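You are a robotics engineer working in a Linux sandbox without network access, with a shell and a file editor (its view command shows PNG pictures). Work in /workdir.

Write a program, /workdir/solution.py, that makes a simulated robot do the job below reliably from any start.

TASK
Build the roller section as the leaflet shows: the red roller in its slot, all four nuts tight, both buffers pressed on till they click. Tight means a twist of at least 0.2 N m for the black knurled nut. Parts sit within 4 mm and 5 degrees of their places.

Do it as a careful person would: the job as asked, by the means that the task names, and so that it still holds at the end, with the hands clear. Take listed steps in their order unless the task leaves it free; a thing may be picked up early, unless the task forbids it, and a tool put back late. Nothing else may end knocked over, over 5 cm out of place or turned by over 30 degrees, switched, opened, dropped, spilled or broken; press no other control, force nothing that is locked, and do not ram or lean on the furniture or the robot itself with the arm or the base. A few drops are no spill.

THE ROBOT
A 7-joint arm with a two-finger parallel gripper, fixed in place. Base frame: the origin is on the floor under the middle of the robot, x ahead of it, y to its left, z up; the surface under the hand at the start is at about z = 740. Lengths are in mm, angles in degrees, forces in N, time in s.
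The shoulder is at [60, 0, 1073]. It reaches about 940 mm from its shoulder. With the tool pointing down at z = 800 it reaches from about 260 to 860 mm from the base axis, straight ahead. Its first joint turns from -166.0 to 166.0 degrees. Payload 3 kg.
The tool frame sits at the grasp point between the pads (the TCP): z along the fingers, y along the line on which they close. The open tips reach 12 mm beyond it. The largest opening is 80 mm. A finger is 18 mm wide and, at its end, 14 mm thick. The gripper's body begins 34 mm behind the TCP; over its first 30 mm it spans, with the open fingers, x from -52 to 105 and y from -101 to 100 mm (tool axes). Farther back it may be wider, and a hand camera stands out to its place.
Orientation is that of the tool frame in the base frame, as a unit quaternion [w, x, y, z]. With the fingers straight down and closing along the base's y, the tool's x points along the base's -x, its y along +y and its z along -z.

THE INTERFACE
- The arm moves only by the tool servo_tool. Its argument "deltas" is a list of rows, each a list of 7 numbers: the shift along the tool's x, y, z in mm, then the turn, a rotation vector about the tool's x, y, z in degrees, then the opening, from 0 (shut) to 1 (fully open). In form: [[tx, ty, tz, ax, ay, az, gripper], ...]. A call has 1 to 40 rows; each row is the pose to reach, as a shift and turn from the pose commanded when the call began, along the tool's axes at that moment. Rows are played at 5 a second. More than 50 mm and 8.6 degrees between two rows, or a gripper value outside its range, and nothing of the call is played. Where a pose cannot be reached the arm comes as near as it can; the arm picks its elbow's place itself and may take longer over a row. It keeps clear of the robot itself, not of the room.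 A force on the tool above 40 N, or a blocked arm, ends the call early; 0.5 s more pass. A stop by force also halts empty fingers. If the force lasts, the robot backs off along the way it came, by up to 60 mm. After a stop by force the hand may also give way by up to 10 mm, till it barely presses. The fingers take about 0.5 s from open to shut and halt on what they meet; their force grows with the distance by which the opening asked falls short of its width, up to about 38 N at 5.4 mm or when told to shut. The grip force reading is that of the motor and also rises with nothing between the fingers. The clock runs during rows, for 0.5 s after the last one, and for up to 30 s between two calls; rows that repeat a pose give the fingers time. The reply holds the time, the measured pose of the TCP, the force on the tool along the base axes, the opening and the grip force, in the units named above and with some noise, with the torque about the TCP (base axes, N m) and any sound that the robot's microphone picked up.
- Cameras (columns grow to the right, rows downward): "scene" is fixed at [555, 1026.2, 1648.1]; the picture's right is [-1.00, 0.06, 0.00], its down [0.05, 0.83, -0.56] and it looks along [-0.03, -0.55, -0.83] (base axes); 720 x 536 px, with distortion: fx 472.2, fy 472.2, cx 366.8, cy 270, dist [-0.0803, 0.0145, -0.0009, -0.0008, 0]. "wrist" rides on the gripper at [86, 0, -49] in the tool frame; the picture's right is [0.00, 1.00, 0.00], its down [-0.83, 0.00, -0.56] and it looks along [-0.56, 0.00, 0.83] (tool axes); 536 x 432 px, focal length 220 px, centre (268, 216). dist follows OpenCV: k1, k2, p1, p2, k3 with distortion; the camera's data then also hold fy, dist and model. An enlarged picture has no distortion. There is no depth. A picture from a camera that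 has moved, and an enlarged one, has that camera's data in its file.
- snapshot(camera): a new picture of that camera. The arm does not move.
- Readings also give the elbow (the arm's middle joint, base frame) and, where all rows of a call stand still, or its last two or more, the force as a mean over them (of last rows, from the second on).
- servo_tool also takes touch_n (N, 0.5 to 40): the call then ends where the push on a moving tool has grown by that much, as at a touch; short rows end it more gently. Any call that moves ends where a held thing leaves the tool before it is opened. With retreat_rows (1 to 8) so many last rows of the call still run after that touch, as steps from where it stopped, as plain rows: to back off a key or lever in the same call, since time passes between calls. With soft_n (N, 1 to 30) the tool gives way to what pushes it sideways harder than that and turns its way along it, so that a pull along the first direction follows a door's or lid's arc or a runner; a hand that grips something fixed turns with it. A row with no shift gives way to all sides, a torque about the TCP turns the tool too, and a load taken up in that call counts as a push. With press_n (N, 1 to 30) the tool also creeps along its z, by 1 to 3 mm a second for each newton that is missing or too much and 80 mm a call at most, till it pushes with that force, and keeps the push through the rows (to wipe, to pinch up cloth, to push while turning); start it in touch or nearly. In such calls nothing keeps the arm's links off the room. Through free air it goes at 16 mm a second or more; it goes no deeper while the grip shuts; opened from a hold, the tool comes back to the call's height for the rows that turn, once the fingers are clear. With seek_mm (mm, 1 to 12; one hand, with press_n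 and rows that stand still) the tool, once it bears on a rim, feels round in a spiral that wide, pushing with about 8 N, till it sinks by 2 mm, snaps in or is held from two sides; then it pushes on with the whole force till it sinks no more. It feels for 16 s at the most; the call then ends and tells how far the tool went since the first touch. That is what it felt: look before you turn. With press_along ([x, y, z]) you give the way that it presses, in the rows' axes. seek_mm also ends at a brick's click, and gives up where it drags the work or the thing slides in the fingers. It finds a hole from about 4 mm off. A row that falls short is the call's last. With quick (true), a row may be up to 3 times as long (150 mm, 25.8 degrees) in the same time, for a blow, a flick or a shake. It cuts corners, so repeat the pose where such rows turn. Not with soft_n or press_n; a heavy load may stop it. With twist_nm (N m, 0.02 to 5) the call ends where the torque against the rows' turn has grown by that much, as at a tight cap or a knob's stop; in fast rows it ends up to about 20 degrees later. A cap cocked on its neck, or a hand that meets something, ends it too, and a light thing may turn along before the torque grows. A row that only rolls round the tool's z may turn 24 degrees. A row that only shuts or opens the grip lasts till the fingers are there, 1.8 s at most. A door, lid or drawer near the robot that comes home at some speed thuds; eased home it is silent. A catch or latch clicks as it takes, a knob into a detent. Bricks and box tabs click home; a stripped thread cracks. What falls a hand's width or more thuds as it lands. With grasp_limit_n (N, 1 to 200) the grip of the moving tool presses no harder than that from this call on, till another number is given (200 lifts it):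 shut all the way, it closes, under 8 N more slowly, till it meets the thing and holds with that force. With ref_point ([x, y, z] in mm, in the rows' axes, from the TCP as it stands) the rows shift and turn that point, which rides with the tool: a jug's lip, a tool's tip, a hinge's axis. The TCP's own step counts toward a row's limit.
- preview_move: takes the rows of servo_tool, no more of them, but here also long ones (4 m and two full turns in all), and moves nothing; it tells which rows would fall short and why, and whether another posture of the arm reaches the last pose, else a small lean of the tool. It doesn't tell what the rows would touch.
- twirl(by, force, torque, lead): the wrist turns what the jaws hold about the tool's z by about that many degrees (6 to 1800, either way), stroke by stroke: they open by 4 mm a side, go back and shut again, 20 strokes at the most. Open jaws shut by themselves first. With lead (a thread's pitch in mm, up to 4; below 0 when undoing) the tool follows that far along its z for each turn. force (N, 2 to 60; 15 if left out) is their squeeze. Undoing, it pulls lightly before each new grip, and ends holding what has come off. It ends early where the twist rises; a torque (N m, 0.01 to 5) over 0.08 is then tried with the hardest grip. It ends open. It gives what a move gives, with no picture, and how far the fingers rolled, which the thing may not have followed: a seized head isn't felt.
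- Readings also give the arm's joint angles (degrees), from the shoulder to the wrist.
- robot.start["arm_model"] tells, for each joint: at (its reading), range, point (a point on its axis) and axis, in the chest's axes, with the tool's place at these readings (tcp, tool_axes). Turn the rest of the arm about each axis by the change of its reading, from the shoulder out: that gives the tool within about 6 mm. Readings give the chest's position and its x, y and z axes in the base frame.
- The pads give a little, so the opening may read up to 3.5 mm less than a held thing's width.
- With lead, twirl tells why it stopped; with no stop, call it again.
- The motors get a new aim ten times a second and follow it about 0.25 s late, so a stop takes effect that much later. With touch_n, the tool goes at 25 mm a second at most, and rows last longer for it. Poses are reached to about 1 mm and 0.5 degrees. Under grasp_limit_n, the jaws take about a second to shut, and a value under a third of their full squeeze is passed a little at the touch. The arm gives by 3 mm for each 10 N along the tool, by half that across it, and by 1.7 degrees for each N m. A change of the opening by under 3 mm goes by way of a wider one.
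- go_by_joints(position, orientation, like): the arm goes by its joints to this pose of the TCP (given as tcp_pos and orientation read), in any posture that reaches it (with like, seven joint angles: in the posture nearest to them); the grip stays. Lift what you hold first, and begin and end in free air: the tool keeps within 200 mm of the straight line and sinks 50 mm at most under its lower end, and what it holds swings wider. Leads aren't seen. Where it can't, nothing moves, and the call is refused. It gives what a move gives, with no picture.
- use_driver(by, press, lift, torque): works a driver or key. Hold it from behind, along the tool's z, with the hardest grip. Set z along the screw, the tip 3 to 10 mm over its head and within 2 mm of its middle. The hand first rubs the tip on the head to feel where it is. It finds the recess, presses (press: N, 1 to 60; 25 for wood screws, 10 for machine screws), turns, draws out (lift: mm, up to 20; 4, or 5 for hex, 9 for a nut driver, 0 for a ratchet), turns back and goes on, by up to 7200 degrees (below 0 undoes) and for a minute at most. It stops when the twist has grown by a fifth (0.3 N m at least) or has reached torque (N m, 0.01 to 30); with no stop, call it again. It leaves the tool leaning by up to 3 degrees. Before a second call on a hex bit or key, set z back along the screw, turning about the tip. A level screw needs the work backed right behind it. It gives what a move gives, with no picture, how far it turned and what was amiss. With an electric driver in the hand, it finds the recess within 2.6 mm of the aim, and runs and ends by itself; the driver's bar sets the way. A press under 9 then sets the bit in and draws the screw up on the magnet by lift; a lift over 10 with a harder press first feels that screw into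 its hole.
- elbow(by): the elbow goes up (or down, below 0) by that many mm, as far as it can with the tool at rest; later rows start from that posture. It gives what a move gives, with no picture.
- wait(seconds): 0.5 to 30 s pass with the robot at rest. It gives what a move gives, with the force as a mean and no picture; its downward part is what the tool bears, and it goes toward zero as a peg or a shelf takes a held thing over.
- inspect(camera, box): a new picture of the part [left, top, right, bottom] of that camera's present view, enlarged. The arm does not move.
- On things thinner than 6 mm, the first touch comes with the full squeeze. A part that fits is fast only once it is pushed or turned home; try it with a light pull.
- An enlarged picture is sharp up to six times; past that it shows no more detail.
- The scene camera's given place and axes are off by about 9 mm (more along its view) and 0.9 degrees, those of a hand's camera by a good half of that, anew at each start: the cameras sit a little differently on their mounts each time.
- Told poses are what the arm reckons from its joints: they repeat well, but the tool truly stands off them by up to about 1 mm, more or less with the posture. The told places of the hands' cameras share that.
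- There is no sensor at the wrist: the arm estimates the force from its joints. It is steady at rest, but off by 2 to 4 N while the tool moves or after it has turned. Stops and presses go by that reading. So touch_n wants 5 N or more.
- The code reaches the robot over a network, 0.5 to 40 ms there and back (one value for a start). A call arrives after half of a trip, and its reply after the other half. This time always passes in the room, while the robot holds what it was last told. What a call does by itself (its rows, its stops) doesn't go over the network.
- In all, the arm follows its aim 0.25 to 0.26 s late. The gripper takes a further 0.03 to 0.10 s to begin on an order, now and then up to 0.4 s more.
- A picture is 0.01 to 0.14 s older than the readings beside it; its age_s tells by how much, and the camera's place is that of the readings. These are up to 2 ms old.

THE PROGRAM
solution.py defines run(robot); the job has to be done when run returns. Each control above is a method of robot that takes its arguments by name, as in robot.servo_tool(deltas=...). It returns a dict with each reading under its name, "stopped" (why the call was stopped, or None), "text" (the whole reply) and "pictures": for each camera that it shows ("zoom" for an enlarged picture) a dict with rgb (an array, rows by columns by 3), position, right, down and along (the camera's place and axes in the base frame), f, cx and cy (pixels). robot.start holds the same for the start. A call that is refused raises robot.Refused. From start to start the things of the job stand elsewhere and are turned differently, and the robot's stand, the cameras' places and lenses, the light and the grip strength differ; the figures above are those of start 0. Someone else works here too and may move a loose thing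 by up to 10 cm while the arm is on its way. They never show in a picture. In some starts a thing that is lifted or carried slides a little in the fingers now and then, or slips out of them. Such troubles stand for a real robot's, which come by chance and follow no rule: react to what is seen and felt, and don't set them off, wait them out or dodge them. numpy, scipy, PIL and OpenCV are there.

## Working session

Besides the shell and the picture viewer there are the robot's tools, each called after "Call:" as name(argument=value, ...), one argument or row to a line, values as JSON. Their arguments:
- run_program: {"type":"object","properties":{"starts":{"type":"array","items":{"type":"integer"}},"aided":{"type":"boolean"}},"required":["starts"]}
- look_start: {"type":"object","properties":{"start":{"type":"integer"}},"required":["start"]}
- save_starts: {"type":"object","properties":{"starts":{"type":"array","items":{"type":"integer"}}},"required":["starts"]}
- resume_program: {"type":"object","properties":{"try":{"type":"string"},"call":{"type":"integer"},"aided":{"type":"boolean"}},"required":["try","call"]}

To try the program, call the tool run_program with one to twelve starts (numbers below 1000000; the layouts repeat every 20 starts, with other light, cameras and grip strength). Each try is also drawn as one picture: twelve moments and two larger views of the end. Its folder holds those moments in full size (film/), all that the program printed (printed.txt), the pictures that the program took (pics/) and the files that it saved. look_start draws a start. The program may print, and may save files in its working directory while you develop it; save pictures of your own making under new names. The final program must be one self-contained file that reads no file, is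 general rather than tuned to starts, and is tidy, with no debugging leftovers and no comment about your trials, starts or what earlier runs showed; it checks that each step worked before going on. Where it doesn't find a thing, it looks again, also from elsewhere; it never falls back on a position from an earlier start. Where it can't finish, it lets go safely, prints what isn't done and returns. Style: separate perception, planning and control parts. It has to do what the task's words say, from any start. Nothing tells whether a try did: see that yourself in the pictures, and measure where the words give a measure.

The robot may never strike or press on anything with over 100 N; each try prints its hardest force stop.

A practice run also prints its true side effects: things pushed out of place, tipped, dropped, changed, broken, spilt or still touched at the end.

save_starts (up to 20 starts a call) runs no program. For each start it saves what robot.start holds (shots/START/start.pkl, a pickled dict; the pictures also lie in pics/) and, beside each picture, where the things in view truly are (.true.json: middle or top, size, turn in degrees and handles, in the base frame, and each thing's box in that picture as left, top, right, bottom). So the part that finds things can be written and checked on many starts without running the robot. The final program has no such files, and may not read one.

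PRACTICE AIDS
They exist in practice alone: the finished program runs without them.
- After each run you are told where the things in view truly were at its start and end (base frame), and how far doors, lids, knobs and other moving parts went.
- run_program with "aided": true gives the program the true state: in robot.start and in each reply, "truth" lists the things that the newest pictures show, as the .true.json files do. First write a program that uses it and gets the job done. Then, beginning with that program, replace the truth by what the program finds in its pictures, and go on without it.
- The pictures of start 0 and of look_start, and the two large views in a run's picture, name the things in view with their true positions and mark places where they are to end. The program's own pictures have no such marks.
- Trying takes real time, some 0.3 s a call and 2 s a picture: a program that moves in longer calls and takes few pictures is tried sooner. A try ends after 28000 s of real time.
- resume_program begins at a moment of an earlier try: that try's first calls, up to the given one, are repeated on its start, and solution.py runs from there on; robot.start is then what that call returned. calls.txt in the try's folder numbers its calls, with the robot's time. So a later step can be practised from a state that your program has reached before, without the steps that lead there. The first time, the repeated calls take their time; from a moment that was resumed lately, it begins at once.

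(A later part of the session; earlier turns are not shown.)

```bash
cd /workdir && cat src/2_planning.py
```

```text
# ======================================================================================
# Planning
# ======================================================================================

SHOULDER, UPPER_ARM, FOREARM, WRIST_OFFSET, WRIST_HEIGHT = np.array([60.0, 0, 1073]), 326.6, 392.8, 88.0, 207.0
FOREARM_KINK, LINK_RADIUS = 12.1, 65.0
ROLL_MIDDLE, ROLL_RANGE = 225.0, 156.0
DOWN = np.diag([1.0, -1.0, -1.0])
STANDOFF, CARRY_HEIGHT = 70.0, 26.0
# A part counts as an obstacle once this share of its outline has been seen.
KNOWN = 0.6


def tool_pose(p, yaw, lean=(0, 0, 0)):
    """The tool pointing down with its x heading along yaw, then tipped by the rotation vector lean."""
    return Pose(p, turn(lean) @ turn(Z * yaw) @ DOWN)


def yaw_and_lean(tool):
    """Undoes tool_pose, counting the yaw so that it runs with the last joint."""
    lean = shortest_turn(-Z, tool.z)
    return wrap(heading(turn(-lean) @ tool.x), heading(tool.p - SHOULDER) + ROLL_MIDDLE), lean


def slant(tool):
    return angle_between(tool.z, -Z)


def straight(start, goal, step, turn_step=8.0):
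    """Poses from start to goal, eased at both ends, that never take the last joint past its stop."""
    (yaw0, lean0), (yaw1, lean1) = yaw_and_lean(start), yaw_and_lean(goal)
    angle = np.hypot(yaw1 - yaw0, np.linalg.norm(lean1 - lean0))
    need = max(np.linalg.norm(goal.p - start.p) / step, angle / turn_step)
    count = int(np.ceil(need)) + 2 if need > 1 else 1
    k = np.arange(count) + 0.5
    shares = np.cumsum(np.minimum(np.minimum(k, count - k), 2))
    return [tool_pose(start.p + s * (goal.p - start.p), yaw0 + s * (yaw1 - yaw0), lean0 + s * (lean1 - lean0))
            for s in shares / shares[-1]]


def way_through(stops, step):
    return stops[:1] + [pose for a, b in zip(stops, stops[1:]) for pose in straight(a, b, step)]


def posture(tool):
    """With the elbow up: elbow, wrist, the last joint's distance from its middle, and how far the wrist is bent.
    None if the pose is out of reach."""
    flange = tool.p - WRIST_HEIGHT * tool.z
    forearm = unit(flange - SHOULDER)
    for _ in range(3):
        outward = unit(forearm - (forearm @ tool.z) * tool.z)
        wrist = flange - WRIST_OFFSET * outward
        span, way = np.linalg.norm(wrist - SHOULDER), unit(wrist - SHOULDER)
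        if span > UPPER_ARM + FOREARM - 12:
            return None
        hinge = unit(np.cross(way, Z))
        lift = np.degrees(np.arccos((UPPER_ARM ** 2 + span ** 2 - FOREARM ** 2) / (2 * UPPER_ARM * span)))
        elbow = SHOULDER + UPPER_ARM * turn(hinge * lift) @ way
        forearm = turn(-hinge * FOREARM_KINK) @ unit(wrist - elbow)
    return elbow, wrist, wrap(heading(tool.R.T @ outward) - ROLL_MIDDLE), angle_between(forearm, tool.z)


def swings_elbow(stops):
    """Whether a way straightens the wrist while the tool is aslant, for then the elbow swings far to the side."""
    arms = (posture(tool) for tool in way_through(stops, 25) if slant(tool) > 8)
    return any(arm is None or arm[3] < 15 for arm in arms)


@functools.cache
def hand_skin(opening):
    """Points on the hand in the tool's axes, and the room that each of them should keep."""
    body = [Solid.spanning(Pose(), *span).skin(7 if span[1][2] > -60 else 16) for span in HAND_BODY]
    fingers = np.vstack([solid.skin(4) for solid in finger_solids(Pose(), opening)])
    points = np.vstack([*body, fingers])
    return points, np.where(np.arange(len(points)) < len(points) - len(fingers), 2.5, 0.5)


class World:
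    """What is known of the bench: the frame, the leaflet, the wooden holders and the parts."""

    def __init__(self, frame, leaflet):
        self.frame, self.leaflet, self.wood, self.spots = frame, leaflet, None, []
        self.loose, self.fitted, self.phantoms, self.failed_grasps = [], [], [], []

    def assembly(self):
        return frame_solids(self.frame) + [solid for part in self.fitted for solid in part.solids()]

    def solids(self, without=None):
        parts = [solid for part in self.loose + self.fitted if part is not without and part.seen > KNOWN
                 for solid in part.solids()]
        return frame_solids(self.frame) + leaflet_solids(self.leaflet) + parts

    def gaps(self, points, solids):
        """Each point's distance from the bench and the solids; only small distances are exact."""
        gaps = points[:, 2] - self.frame.p[2]
        middle = points.mean(axis=0)
        radius = np.linalg.norm(points - middle, axis=1).max() + 20
        for solid in solids:
            if solid.distance(middle[None])[0] < radius:
                gaps = np.minimum(gaps, solid.distance(points))
        return gaps

    def credit(self, part):
        """How much to believe in a part: less where a close look has shown nothing before."""
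        misses = [other for other in self.phantoms if np.linalg.norm(other.pose.p - part.pose.p) < 30]
        return part.seen - 0.3 * sum(other.kind is part.kind for other in misses)

    def doubtful(self, part):
        """Whether this is a nut that may only be imagined, as black on the dark frame easily is."""
        return part.kind is NUT and self.by_frame(part) and part.seen < NUT.sure

    def in_range(self, point):
        """Whether the hand might get at something there: not too far off, and not behind the leaflet."""
        x, y, _ = self.leaflet.local(point)
        return np.linalg.norm(level(point - SHOULDER)) < 940 and (abs(x) > LEAFLET_HALF + 10 or y < 5)

    def has_room_for(self, part):
        """Whether a part could be there: not inside the frame, and not afloat."""
        fixed = self.assembly()
        lowest = part.corners()[:, 2].min() - self.frame.p[2]
        resting = lowest < 24 or self.gaps(part.corners(), fixed).min() < 5
        core = part.pose(0.75 * part.kind.faces[0].corners) - Z * np.clip(lowest, -10, 0)
        return resting and np.mean(self.gaps(core, fixed) < -2.5) < 0.05

    def by_frame(self, part):
        return (abs(self.frame.local(part.pose.p)[:2]) < np.add(PLATE_HALF, 30)).all()

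    def accounted_for(self, load):
        """Whether the whereabouts of all the parts are known."""
        known = [part for part in self.loose + self.fitted if part.seen > KNOWN]
        return all(sum(part.kind is kind for part in [*known, load]) >= kind.count for kind in KINDS)

    def clearance(self, tool, opening, solids):
        """The room to spare round the hand and the arm; below zero where the pose is not to be taken."""
        arm = posture(tool)
        if arm is None or abs(arm[2]) > ROLL_RANGE:
            return -np.inf
        joints = (SHOULDER, arm[0], arm[1], tool.p - WRIST_HEIGHT * tool.z)
        links = np.vstack([np.linspace(a, b, 15) for a, b in zip(joints, joints[1:])])
        skin, keep = hand_skin(round(opening))
        points = tool(skin)
        gaps = self.gaps(points, solids)
        if self.wood:
            gaps = np.minimum(gaps, self.wood.distance(points))
        # A slanting tool makes the arm sway, the more so if the wrist is nearly straight.
        sway = LINK_RADIUS + max(slant(tool) - (20 if arm[3] > 20 else 0), 0)
        return min((gaps - keep).min(), leaflet_solids(self.leaflet)[0].distance(links).min() - sway)

    def open_approach(self, tool, opening, solids):
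        """Whether the hand can come to the pose along its own axis."""
        return all(self.clearance(backed(tool, by), opening, solids) > 0 for by in (0, 12, 35, STANDOFF))

    def route(self, start, goal, opening, load=None):
        """Poses to pass on the way from start to goal. load is a carried part, posed in the tool's axes."""
        solids, skin = self.solids(), load and np.vstack([solid.skin(6) for solid in load.solids()])

        def room(tool):
            gap = self.clearance(tool, opening, solids)
            return min(gap, self.gaps(tool(skin), solids).min()) if load else gap

        needed = min(8, room(start) - 1, room(goal) - 1)
        turning_place = self.frame.p - 40 * self.leaflet.y
        low, high = sorted((start.p[2], goal.p[2]))
        ways = list(itertools.product((high, high + 40, low + 100, low, high + 100, high + 220),
                                      ([], [Pose(turning_place, start.R)], [Pose(turning_place, goal.R)])))
        may_roll = load and load.kind is not BAR
        if may_roll:
            detours = (self.ways_down_frame if load.kind in ROLLERS else self.ways_round_frame)(start, goal)
            ways[:0] = itertools.product((high, high + 15, high + 40), detours)
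        ways = [[start, *[Pose((*place.p[:2], height), place.R) for place in (start, *detour, goal)], goal]
                for height, detour in ways]
        if max(slant(start), slant(goal)) > 8:
            ways.sort(key=swings_elbow)
        for stops in ways:
            if all(room(tool) >= needed for tool in way_through(stops, 25)):
                if may_roll and self.accounted_for(load):
                    stops = [start, *self.lowered(way_through(stops[1:-1], 15), start, goal, load, room), goal]
                return [b for a, b in zip(stops, stops[1:]) if apart(a, b) > 0.01]
        raise Trouble('there is no clear way for the arm')

    def lowered(self, way, start, goal, load, room):
        """The way brought down as near to the bench as there is room for, so that a load has no long fall."""
        def lowest(tool):
            while tool(load.corners())[:, 2].min() > self.frame.p[2] + CARRY_HEIGHT + 4 and room(tool) > 14:
                tool = tool.shifted(-4 * Z)
            return tool.p[2]

        heights = np.array([start.p[2], *map(lowest, way), goal.p[2]])
        heights = np.max([heights[:-2], heights[1:-1], heights[2:]], axis=0)
        steps = np.arange(len(way))
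        heights = (heights - 18 * abs(steps - steps[:, None])).max(axis=1)
        return [Pose((*tool.p[:2], height), tool.R) for tool, height in zip(way, heights)]

    def ways_down_frame(self, start, goal):
        """A detour that brings a roller in from the frame's end, where one that slips just drops onto the rails."""
        (x, y, _), there = self.frame.local([start.p, goal.p])
        return [[Pose(self.frame((-265, 0, 0)), goal.R)]] if x < 0 and abs(y) > 20 > abs(there[1]) else []

    def ways_round_frame(self, start, goal):
        """Detours that keep a small part from being carried over the rollers, where no finger could follow it."""
        line = self.frame.local(np.linspace(start.p, goal.p, 30))
        if not (abs(line[:, :2]) < (STUD_X - 20, PLATE_HALF[1] + 20)).all(axis=1).any():
            return []
        y = np.sign(line[-1, 1]) * (PLATE_HALF[1] + 45)
        corners = self.frame([(x, y, 0) for x in np.clip(line[[0, -1], 0], -245, 245)])
        return [[Pose(corner, tool.R) for corner, tool in zip(corners, tools)]
                for tools in ((start, goal), (start, start), (goal, goal))]


def backed(tool, by):
    return tool.shifted(-by * tool.z)


def apart(a, b, lever=57.0):
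    """How far two poses differ in mm, with their turn counted at the end of a lever."""
    return np.linalg.norm(a.p - b.p) + lever * np.radians(np.linalg.norm(rotvec(a.R.T @ b.R)))


class Seat:
    """Where a part is set down, how far above that it first meets the frame, and how far it then travels on."""

    def __init__(self, name, kind, pose, entry, travel=0):
        self.name, self.kind, self.pose, self.entry = name, kind, pose, entry
        self.part = Part(kind, pose.shifted(-Z * travel), 1.0)

    def holds(self, part):
        """Whether the part, as it was seen, is in this place."""
        off = np.linalg.norm(part.corners()[:, None] - self.part.corners(), axis=2).min(axis=1).max()
        return part.seen > 0.8 * self.kind.proof and off < 3.5


def plan_seats(world, red_slot):
    """The leaflet's steps in order. The rollers go in from the buffers' end, and the bar farther from the
    leaflet goes on first."""
    frame = world.frame
    sides = (-1, 1) if frame.local(world.leaflet.p)[1] > 0 else (1, -1)
    nut_z = RAIL_TOP + 2 * BAR.half[2] + NUT.half[2] + NUT_TRAVEL
    rollers = [(RED_ROLLER if k == red_slot else GREY_ROLLER, (x, 0, AXLE_Z)) for k, x in enumerate(SLOTS)]
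    bars = [(BAR, (0, side * RAIL_Y, RAIL_TOP + BAR.half[2])) for side in sides]
    nuts = [(NUT, (x, side * RAIL_Y, nut_z)) for side in sides for x in (-STUD_X, STUD_X)]
    buffers = [(BUFFER, (PIN_X, side * PIN_Y, BLOCK_TOP + BUFFER.half[2])) for side in sides]
    groups = (('roller', rollers[::-1], 29), ('bar', bars, STUD_TOP - RAIL_TOP),
              ('nut', nuts, 4.5), ('buffer', buffers, PIN_TOP - BLOCK_TOP))
    return [Seat(f'{name} {number}', kind, frame @ Pose(place), entry, NUT_TRAVEL * (kind is NUT))
            for name, places, entry in groups for number, (kind, place) in enumerate(places, 1)]


class Hold:
    """A way to grip a part: the tool's pose in the part's axes, the width between the pads, and its cost.

    The plain hold comes down the part's z with the pads closing along its y. It may be moved along x, and turned
    as a whole. pitch tips it about the line of closing, and lean sideways, which the closing pads then undo."""

    def __init__(self, width, rise, along=0, pitch=0, lean=0, cost=0, turned=(0, 0, 0)):
        def tool(side_lean):
            return Pose(X * along, turn(turned) @ turn(X * side_lean) @ turn(Y * pitch)) @ tool_pose(Z * rise, 0)

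        self.width, self.tool, self.closed = width, tool(lean), tool(0)
        self.cost = cost + abs(lean) + abs(pitch) / 4


def both_ways(*angles):
    return list(dict.fromkeys(sign * angle for angle in angles for sign in (1, -1)))


# A roller is held by its hubs. A bar is held half a slot off its middle, so that a finger fits between two drums.
HUB_HOLDS = [Hold(74, 18.5, lean=lean, cost=3 * abs(lean)) for lean in both_ways(0, 3)]
CARRYING_HOLDS = {
    GREY_ROLLER: HUB_HOLDS,
    RED_ROLLER: HUB_HOLDS,
    BAR: [Hold(16, 10, along, lean=lean, cost=cost)
          for along, cost in ((-32, 0), (32, 8)) for lean in both_ways(0, 3, 6)],
    NUT: [Hold(26, rise, pitch=pitch, cost=rise) for rise in (12.5, 14) for pitch in both_ways(0, 10, 20)],
    BUFFER: [Hold(24, 16, pitch=pitch) for pitch in both_ways(0, 10, 20)]}

# These holds only serve to bring a part out into the open. The slanting ones also let the hand turn it upright.
DRUM_HOLDS = ([Hold(48, 7, turned=Z * 90, pitch=pitch) for pitch in both_ways(0, 15, 30)]
              + [Hold(48, 20, turned=Z * 90, pitch=pitch) for pitch in both_ways(45, 60)]
              + [Hold(DRUM_LENGTH, 25)])
FREEING_HOLDS = {
    GREY_ROLLER: DRUM_HOLDS,
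    RED_ROLLER: DRUM_HOLDS,
    BAR: [Hold(width, rise, along, lean=lean, turned=X * tipped)
          for width, rise, tipped in ((16, 10, 0), (8, 11, 90))
          for along in both_ways(32, 0, 64) for lean in both_ways(0, 7, 14)],
    NUT: [Hold(26, 15.5, pitch=pitch) for pitch in both_ways(0, 15, 30)]
         + [Hold(26, rise, pitch=pitch) for rise in (6, 12) for pitch in both_ways(90, 70, 58, 46, 135, 150)]
         + [Hold(11, rise, turned=X * 90) for rise in (5, 12)],
    BUFFER: [Hold(24, rise, pitch=pitch) for rise in (5, 10) for pitch in both_ways(90, 70, 110, 130)]
            + [Hold(24, rise, pitch=pitch) for rise in (12, 16) for pitch in both_ways(41, 45)]
            + [Hold(40, rise, turned=X * 90) for rise in (5, 12, 16)] + [Hold(24, 25)]}
# By its end a bar can be dragged, but not lifted level.
END_HOLDS = [Hold(width, rise + shallow, along, pitch, lean, shallow + 189 - abs(along), X * tipped)
             for width, rise, tipped in ((16, 8, 0), (8, 11, 90)) for shallow in (0, 2, 4)
             for along in both_ways(189, 172) for pitch in both_ways(0, 12, 24) for lean in both_ways(0, 7, 14, 21)]
SLIDING_HOLDS = [Hold(0, NUT.half[2] + TIP + 9 * np.sin(np.radians(abs(pitch))), pitch=pitch)
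                 for pitch in both_ways(0, 15)]
# How far a part may be tipped, and which ways it may be turned, when it is set down in the open.
RESTING_ATTITUDES = {GREY_ROLLER: ((0,), (0, 90)), RED_ROLLER: ((0,), (0, 90)), BAR: ((0, 44), (0, 180)),
                     NUT: ((0, 35, 90, 105), (0, 180)), BUFFER: ((0, 12, 90), (0, 180))}


def symmetries(part):
    """The turns that make no difference to a part."""
    if part.kind is BAR:
        return [Pose(R=turn(180 * axis)) for axis in (0 * X, X, Y, Z)]
    flips = (0,) if part.sided else (0, 180)
    return [Pose(R=turn(X * flip) @ turn(np.eye(3)[part.kind.round_axis] * spin))
            for flip in flips for spin in range(0, 360, 15)]


def ranked(part, holds, now):
    """The (tool pose, hold) pairs for a part, the least awkward first."""
    options, yaw_now = [], yaw_and_lean(now)[0]
    for symmetry, hold in itertools.product(symmetries(part), holds):
        tool = part.pose @ symmetry @ hold.tool
        if tool.z[2] < -0.55:
            yaw, lean = yaw_and_lean(tool)
            roll = abs(yaw - heading(tool.p - SHOULDER) - ROLL_MIDDLE)
            cost = hold.cost + np.linalg.norm(lean) + abs(yaw - yaw_now) / 60 + max(0, roll - 100) / 3
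            options.append((cost, tool, hold))
    return [option[1:] for option in sorted(options, key=lambda option: option[0])]


class Grasp:
    def __init__(self, tool, hold, opening):
        self.tool, self.hold, self.opening = tool, hold, opening


def grasps(world, part, holds, now, was=None):
    """Yields the grasps that the hand has room for, those that failed before last of all. A part that is only
    imagined there gives its real self as was."""
    solids = world.solids(without=was or part)
    spares = (7,) if part.kind is NUT else (6,) if part.kind in ROLLERS else (16, 9)

    def failures(option):
        return sum(apart(option[0], failed) < 9 for failed in world.failed_grasps)

    for tool, hold in sorted((option for option in ranked(part, holds, now) if failures(option) < 2), key=failures):
        for opening in hold.width + np.array(spares, float):
            if world.open_approach(tool, opening, solids) and body_clears(tool, part):
                yield Grasp(tool, hold, opening)
                break


def body_clears(tool, part):
    skin, keep = hand_skin(FULL_OPENING)
    return part.solids()[0].distance(tool(skin[keep > 1])).min() > 2


class Grip:
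    """How a part sits in the hand: a hold as it was measured."""

    def __init__(self, part, hold):
        self.part, self.kind, self.tool, self.width, self.cost = part, part.kind, hold.closed, hold.width, 0

    @property
    def release(self):
        """The opening that lets go. A bar that is held on edge needs room to fall flat."""
        return min(self.width + (36 if self.width == 2 * BAR.half[2] else 9), FULL_OPENING)

    def load(self):
        return self.part.at(self.tool.inverse())


def plan_placing(world, seat, grip, now, was=None):
    """The tool's pose that brings the gripped part to its seat, or None."""
    solids, above = world.solids(without=was), {BAR: 8, NUT: 1, BUFFER: 1}.get(seat.kind, 3.5)
    opening = min(grip.release + 5, FULL_OPENING)
    for tool, _ in ranked(grip.part.at(seat.pose), [grip], now):
        if all(world.clearance(tool.shifted(Z * rise), opening, solids) > 0 for rise in (above, 40)):
            return tool
    return None


def plan_pick(world, part, seat, now, was=None):
    """A grasp from which the part can go straight to its seat, or None."""
    usable = {}
    for grasp in grasps(world, part, CARRYING_HOLDS[part.kind], now, was):
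        if grasp.hold not in usable:
            usable[grasp.hold] = plan_placing(world, seat, Grip(part, grasp.hold), now, was or part)
        if usable[grasp.hold]:
            return grasp
    return None


def choose_part(world, seat, now):
    """The loose part to take next, or None: first any that lies on the frame, then those in front of the others."""
    def rank(part):
        depth, distance = world.leaflet.local(part.pose.p)[1], np.linalg.norm(part.pose.p - seat.pose.p)
        return world.credit(part) < KNOWN or world.doubtful(part), depth + 0.3 * distance

    parts = sorted((part for part in world.loose if part.kind is seat.kind), key=rank)
    parts = [part for part in parts if world.by_frame(part) and world.credit(part) > part.kind.sure] or parts
    easy = (part for part in parts if plan_pick(world, squared(part, 25), seat, now, part))
    return next(itertools.chain(easy, parts), None)


def plan_freeing(world, part, seat, now, was=None):
    """For a part that cannot go straight to its seat: a grasp and a resting place in the open, or None. A nut or
    buffer that cannot be set down so that it rights itself is laid crosswise on its side, for a second go.
    A bar is laid along the tops of the rollers."""
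    kind, real, options = part.kind, was or part, {}
    for grasp in grasps(world, part, FREEING_HOLDS[kind] + CARRYING_HOLDS[kind], now, was):
        options.setdefault(grasp.hold, grasp)
    spots = [upright(spot, heading(spot - SHOULDER)) for spot in world.spots]
    spots.sort(key=lambda spot: np.linalg.norm(spot.p - part.pose.p))
    if kind is BAR:
        spots = [world.frame.shifted(Z * (AXLE_Z + GREY_ROLLER.half[2]))]
    for tipped, yaw, spot in itertools.product(*RESTING_ATTITUDES[kind], spots):
        if was and tipped >= 90:
            break
        height = abs(turn(X * tipped) @ kind.half)[2]
        pose = spot @ upright(Z * height, yaw) @ Pose(R=turn(X * tipped))
        rest = Seat('the resting place', kind, pose, 10)
        rest.part = squared(part.at(pose), 45)
        hold = next((hold for hold in options if plan_placing(world, rest, Grip(part, hold), now, real)), None)
        next_step = plan_freeing if tipped >= 90 else plan_pick
        if hold and next_step(world, rest.part, seat, now, real):
            return options[hold], rest
    return None


def plan_sliding(world, nut, seat, now):
    """For a nut that stands on edge, or lies in a corner where no finger fits beside it: the tool's pose with the
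    shut fingers on its top, the shift that tips it over or slides it out, and where it then lies. Or None."""
    solids, heights = world.solids(without=nut), nut.corners()[:, 2]
    if nut.sided or heights.min() > BENCH_Z + Wood.TOPS[0]:
        return None
    top, flat = (upright((*nut.pose.p[:2], z)) for z in (heights.max() - NUT.half[2], heights.min() + NUT.half[2]))
    touches = [grasp.tool for grasp in itertools.islice(grasps(world, nut.at(top), SLIDING_HOLDS, now, nut), 6)]

    def scraping(shift):
        path = np.vstack([nut.at(flat).corners() + Z * 2 + share * shift for share in (0.25, 0.5, 0.75, 1)])
        return np.mean(np.minimum(world.gaps(path, solids), world.wood.distance(path)) < 0)

    shifts = [world.frame.R @ bearing(angle) * distance for distance in (24, 40) for angle in range(0, 360, 45)]
    if abs(nut.pose.z[2]) < 0.5:
        shifts = [unit(level(nut.pose.z)) * distance for distance in both_ways(20)]
    for shift in sorted((shift for shift in shifts if scraping(shift) < scraping(0 * X) + 0.04), key=scraping):
        tool = next((tool for tool in touches if world.clearance(tool.shifted(shift), 0, solids) > 0), None)
        if tool and plan_pick(world, nut.at(flat.shifted(shift)), seat, now, nut):
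            return tool, shift, flat.shifted(shift)
    return None


def plan_making_way(world, roller_seat, bar_seat, now):
    """The tool's pose at which a squeeze of the drum slides a seated roller away from the bar's side, or None."""
    tool = plan_placing(world, roller_seat, Grip(roller_seat.part, Hold(DRUM_LENGTH, 28)), now)
    return tool and tool.shifted(1.4 * unit(level(world.frame.p - bar_seat.pose.p)))


def drags(world, bar, grasp, lift, swing):
    """Yields ever longer ways to drag a bar by its end, as the tool's poses and where the bar then lies: the end is
    lifted, pulled lengthwise, swung about the other end and lowered again."""
    solids, way = world.solids(without=bar), bar.pose.x * np.sign(bar.pose.local(grasp.tool.p)[0])
    small = [part.solids()[0] for part in world.loose if part.kind is not BAR]
    lifted = grasp.tool.shifted(Z * lift)

    def clear(*tools):
        return all(world.clearance(tool, grasp.hold.width, solids) > 0 for tool in tools)

    for distance in range(0, 300, 15):
        pull = unit(level(way)) * distance
        pulled, heel = lifted.shifted(pull), bar.pose.p - BAR.half[0] * way + pull
        if not clear(pulled):
            return
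        swung = pulled.turned(Z * swing, heel)
        lowered = swung.shifted(Z * (2 - lift))
        spine = np.linspace(heel, swung(Z * 8), 60)
        shadow = level(spine) + Z * (BENCH_Z + 18)
        if distance < 30 or any(solid.distance(shadow).min() < BAR.half[1] + 2 for solid in small):
            continue
        lying = bar.pose.shifted(pull * (1 - 15 / distance)).turned(Z * swing, heel)
        if not swing:
            yield [lifted, pulled], lying
        elif clear(swung, lowered) and all(thing.distance(spine).min() > 3 for thing in (*solids, world.wood)):
            yield [lifted, pulled, swung, lowered], lying


def plan_toppling(world, bar, grasp, tool, lying):
    """The tool's poses that raise the end of a bar on edge and tip it over, away from the leaflet if there is room."""
    way, solids = lying.x * np.sign(lying.local(tool.p)[0]), world.solids(without=bar)
    forward = np.sign(np.cross(Z, way) @ world.leaflet.y)
    for roll, rise in itertools.product((40 * forward, -40 * forward), (20, 26, 34)):
        spine = unit(2 * BAR.half[0] * way + Z * rise)
        rolled = tool.turned(spine * (roll + angle_about(way, tool.z, -Z)), tool(Z * 11)).shifted(Z * rise)
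        if world.clearance(rolled, grasp.opening, solids) > 0:
            return [tool.shifted(Z * rise), rolled]
    return None


def plan_pull(world, bar, seat, now):
    """For a bar that the hand cannot take by its middle: a grasp of one end, and the tool's poses that drag it
    into the open and, if it stands on edge, tip it over. None if there is no such way."""
    ends, on_edge = list(itertools.islice(grasps(world, bar, END_HOLDS, now), 6)), abs(bar.pose.z[2]) < 0.7
    for (lift, swing), grasp in itertools.product(((2, 0), (50, 12), (50, -12)), ends):
        for stops, lying in drags(world, bar, grasp, lift, swing):
            flat = upright((*lying.p[:2], BENCH_Z + BAR.half[2]), heading(lying.x)) if on_edge else lying
            if plan_pick(world, Part(BAR, flat), seat, now, bar):
                toppling = plan_toppling(world, bar, grasp, stops[-1], lying) if on_edge else []
                if toppling is not None:
                    return grasp, stops + toppling
    return None


def within_reach(tool):
    """The pose, drawn towards the robot as far as is needed to reach it with ease."""
    outward = unit(level(tool.p - SHOULDER))
    nearer = (tool.shifted(-outward * by) for by in range(0, 400, 10))
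    return next((pose for pose in nearer if posture(pose.shifted(outward * 10))), tool)


def overview_poses(frame, second):
    """High places from which the hand camera sees the whole bench, looking towards the robot or away from it."""
    inward = unit(level(SHOULDER - frame.p))
    places = ((-200, 90), (280, 130), (40, 150)) if second else ((0, -10), (-260, -30), (290, 50))
    points = [frame((x, 0, 340)) + inward * offset for x, offset in places]
    return [within_reach(tool_pose(p, heading(p - SHOULDER) + (180 if second else 335))) for p in points]


def calibration_poses(frame):
    """Low places over both ends of the frame, with the hand turned two ways."""
    yaw = wrap(heading(frame.x), heading(frame.p - SHOULDER) + 270)
    yaw += 0 if abs(yaw - heading(frame.p - SHOULDER) - 270) < 90 else 180
    poses = []
    for end, turned in ((-1, 0), (-1, -90), (1, -90), (1, 0)):
        tool = tool_pose(frame((150 * end, 0, 185)), yaw + turned)
        poses.append(tool.shifted(-25 * tool.x))
    return poses


def inspection_poses(world, part):
    """Two places from which the hand camera sees a part well."""
    middle = part.pose.p
    axis = part.pose.x if part.kind is BAR else world.frame.x
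    yaw = min((wrap(heading(axis) + flip, heading(middle - SHOULDER) + 260) for flip in (0, 180)),
              key=lambda angle: abs(angle - heading(middle - SHOULDER) - 260))
    solids, poses = world.solids(), []
    for side in (-80, 10):
        over = middle + bearing(yaw) * (118 if part.kind is BAR else 0) + side * world.leaflet.y
        options = [tool_pose(over + Z * rise + unit(level(SHOULDER - over)) * pull, yaw)
                   for pull in (0, 50, 100, 160) for rise in (115, 160, 220)]
        poses += itertools.islice((tool for tool in options if world.clearance(tool, FULL_OPENING, solids) > 12), 1)
    return poses
```

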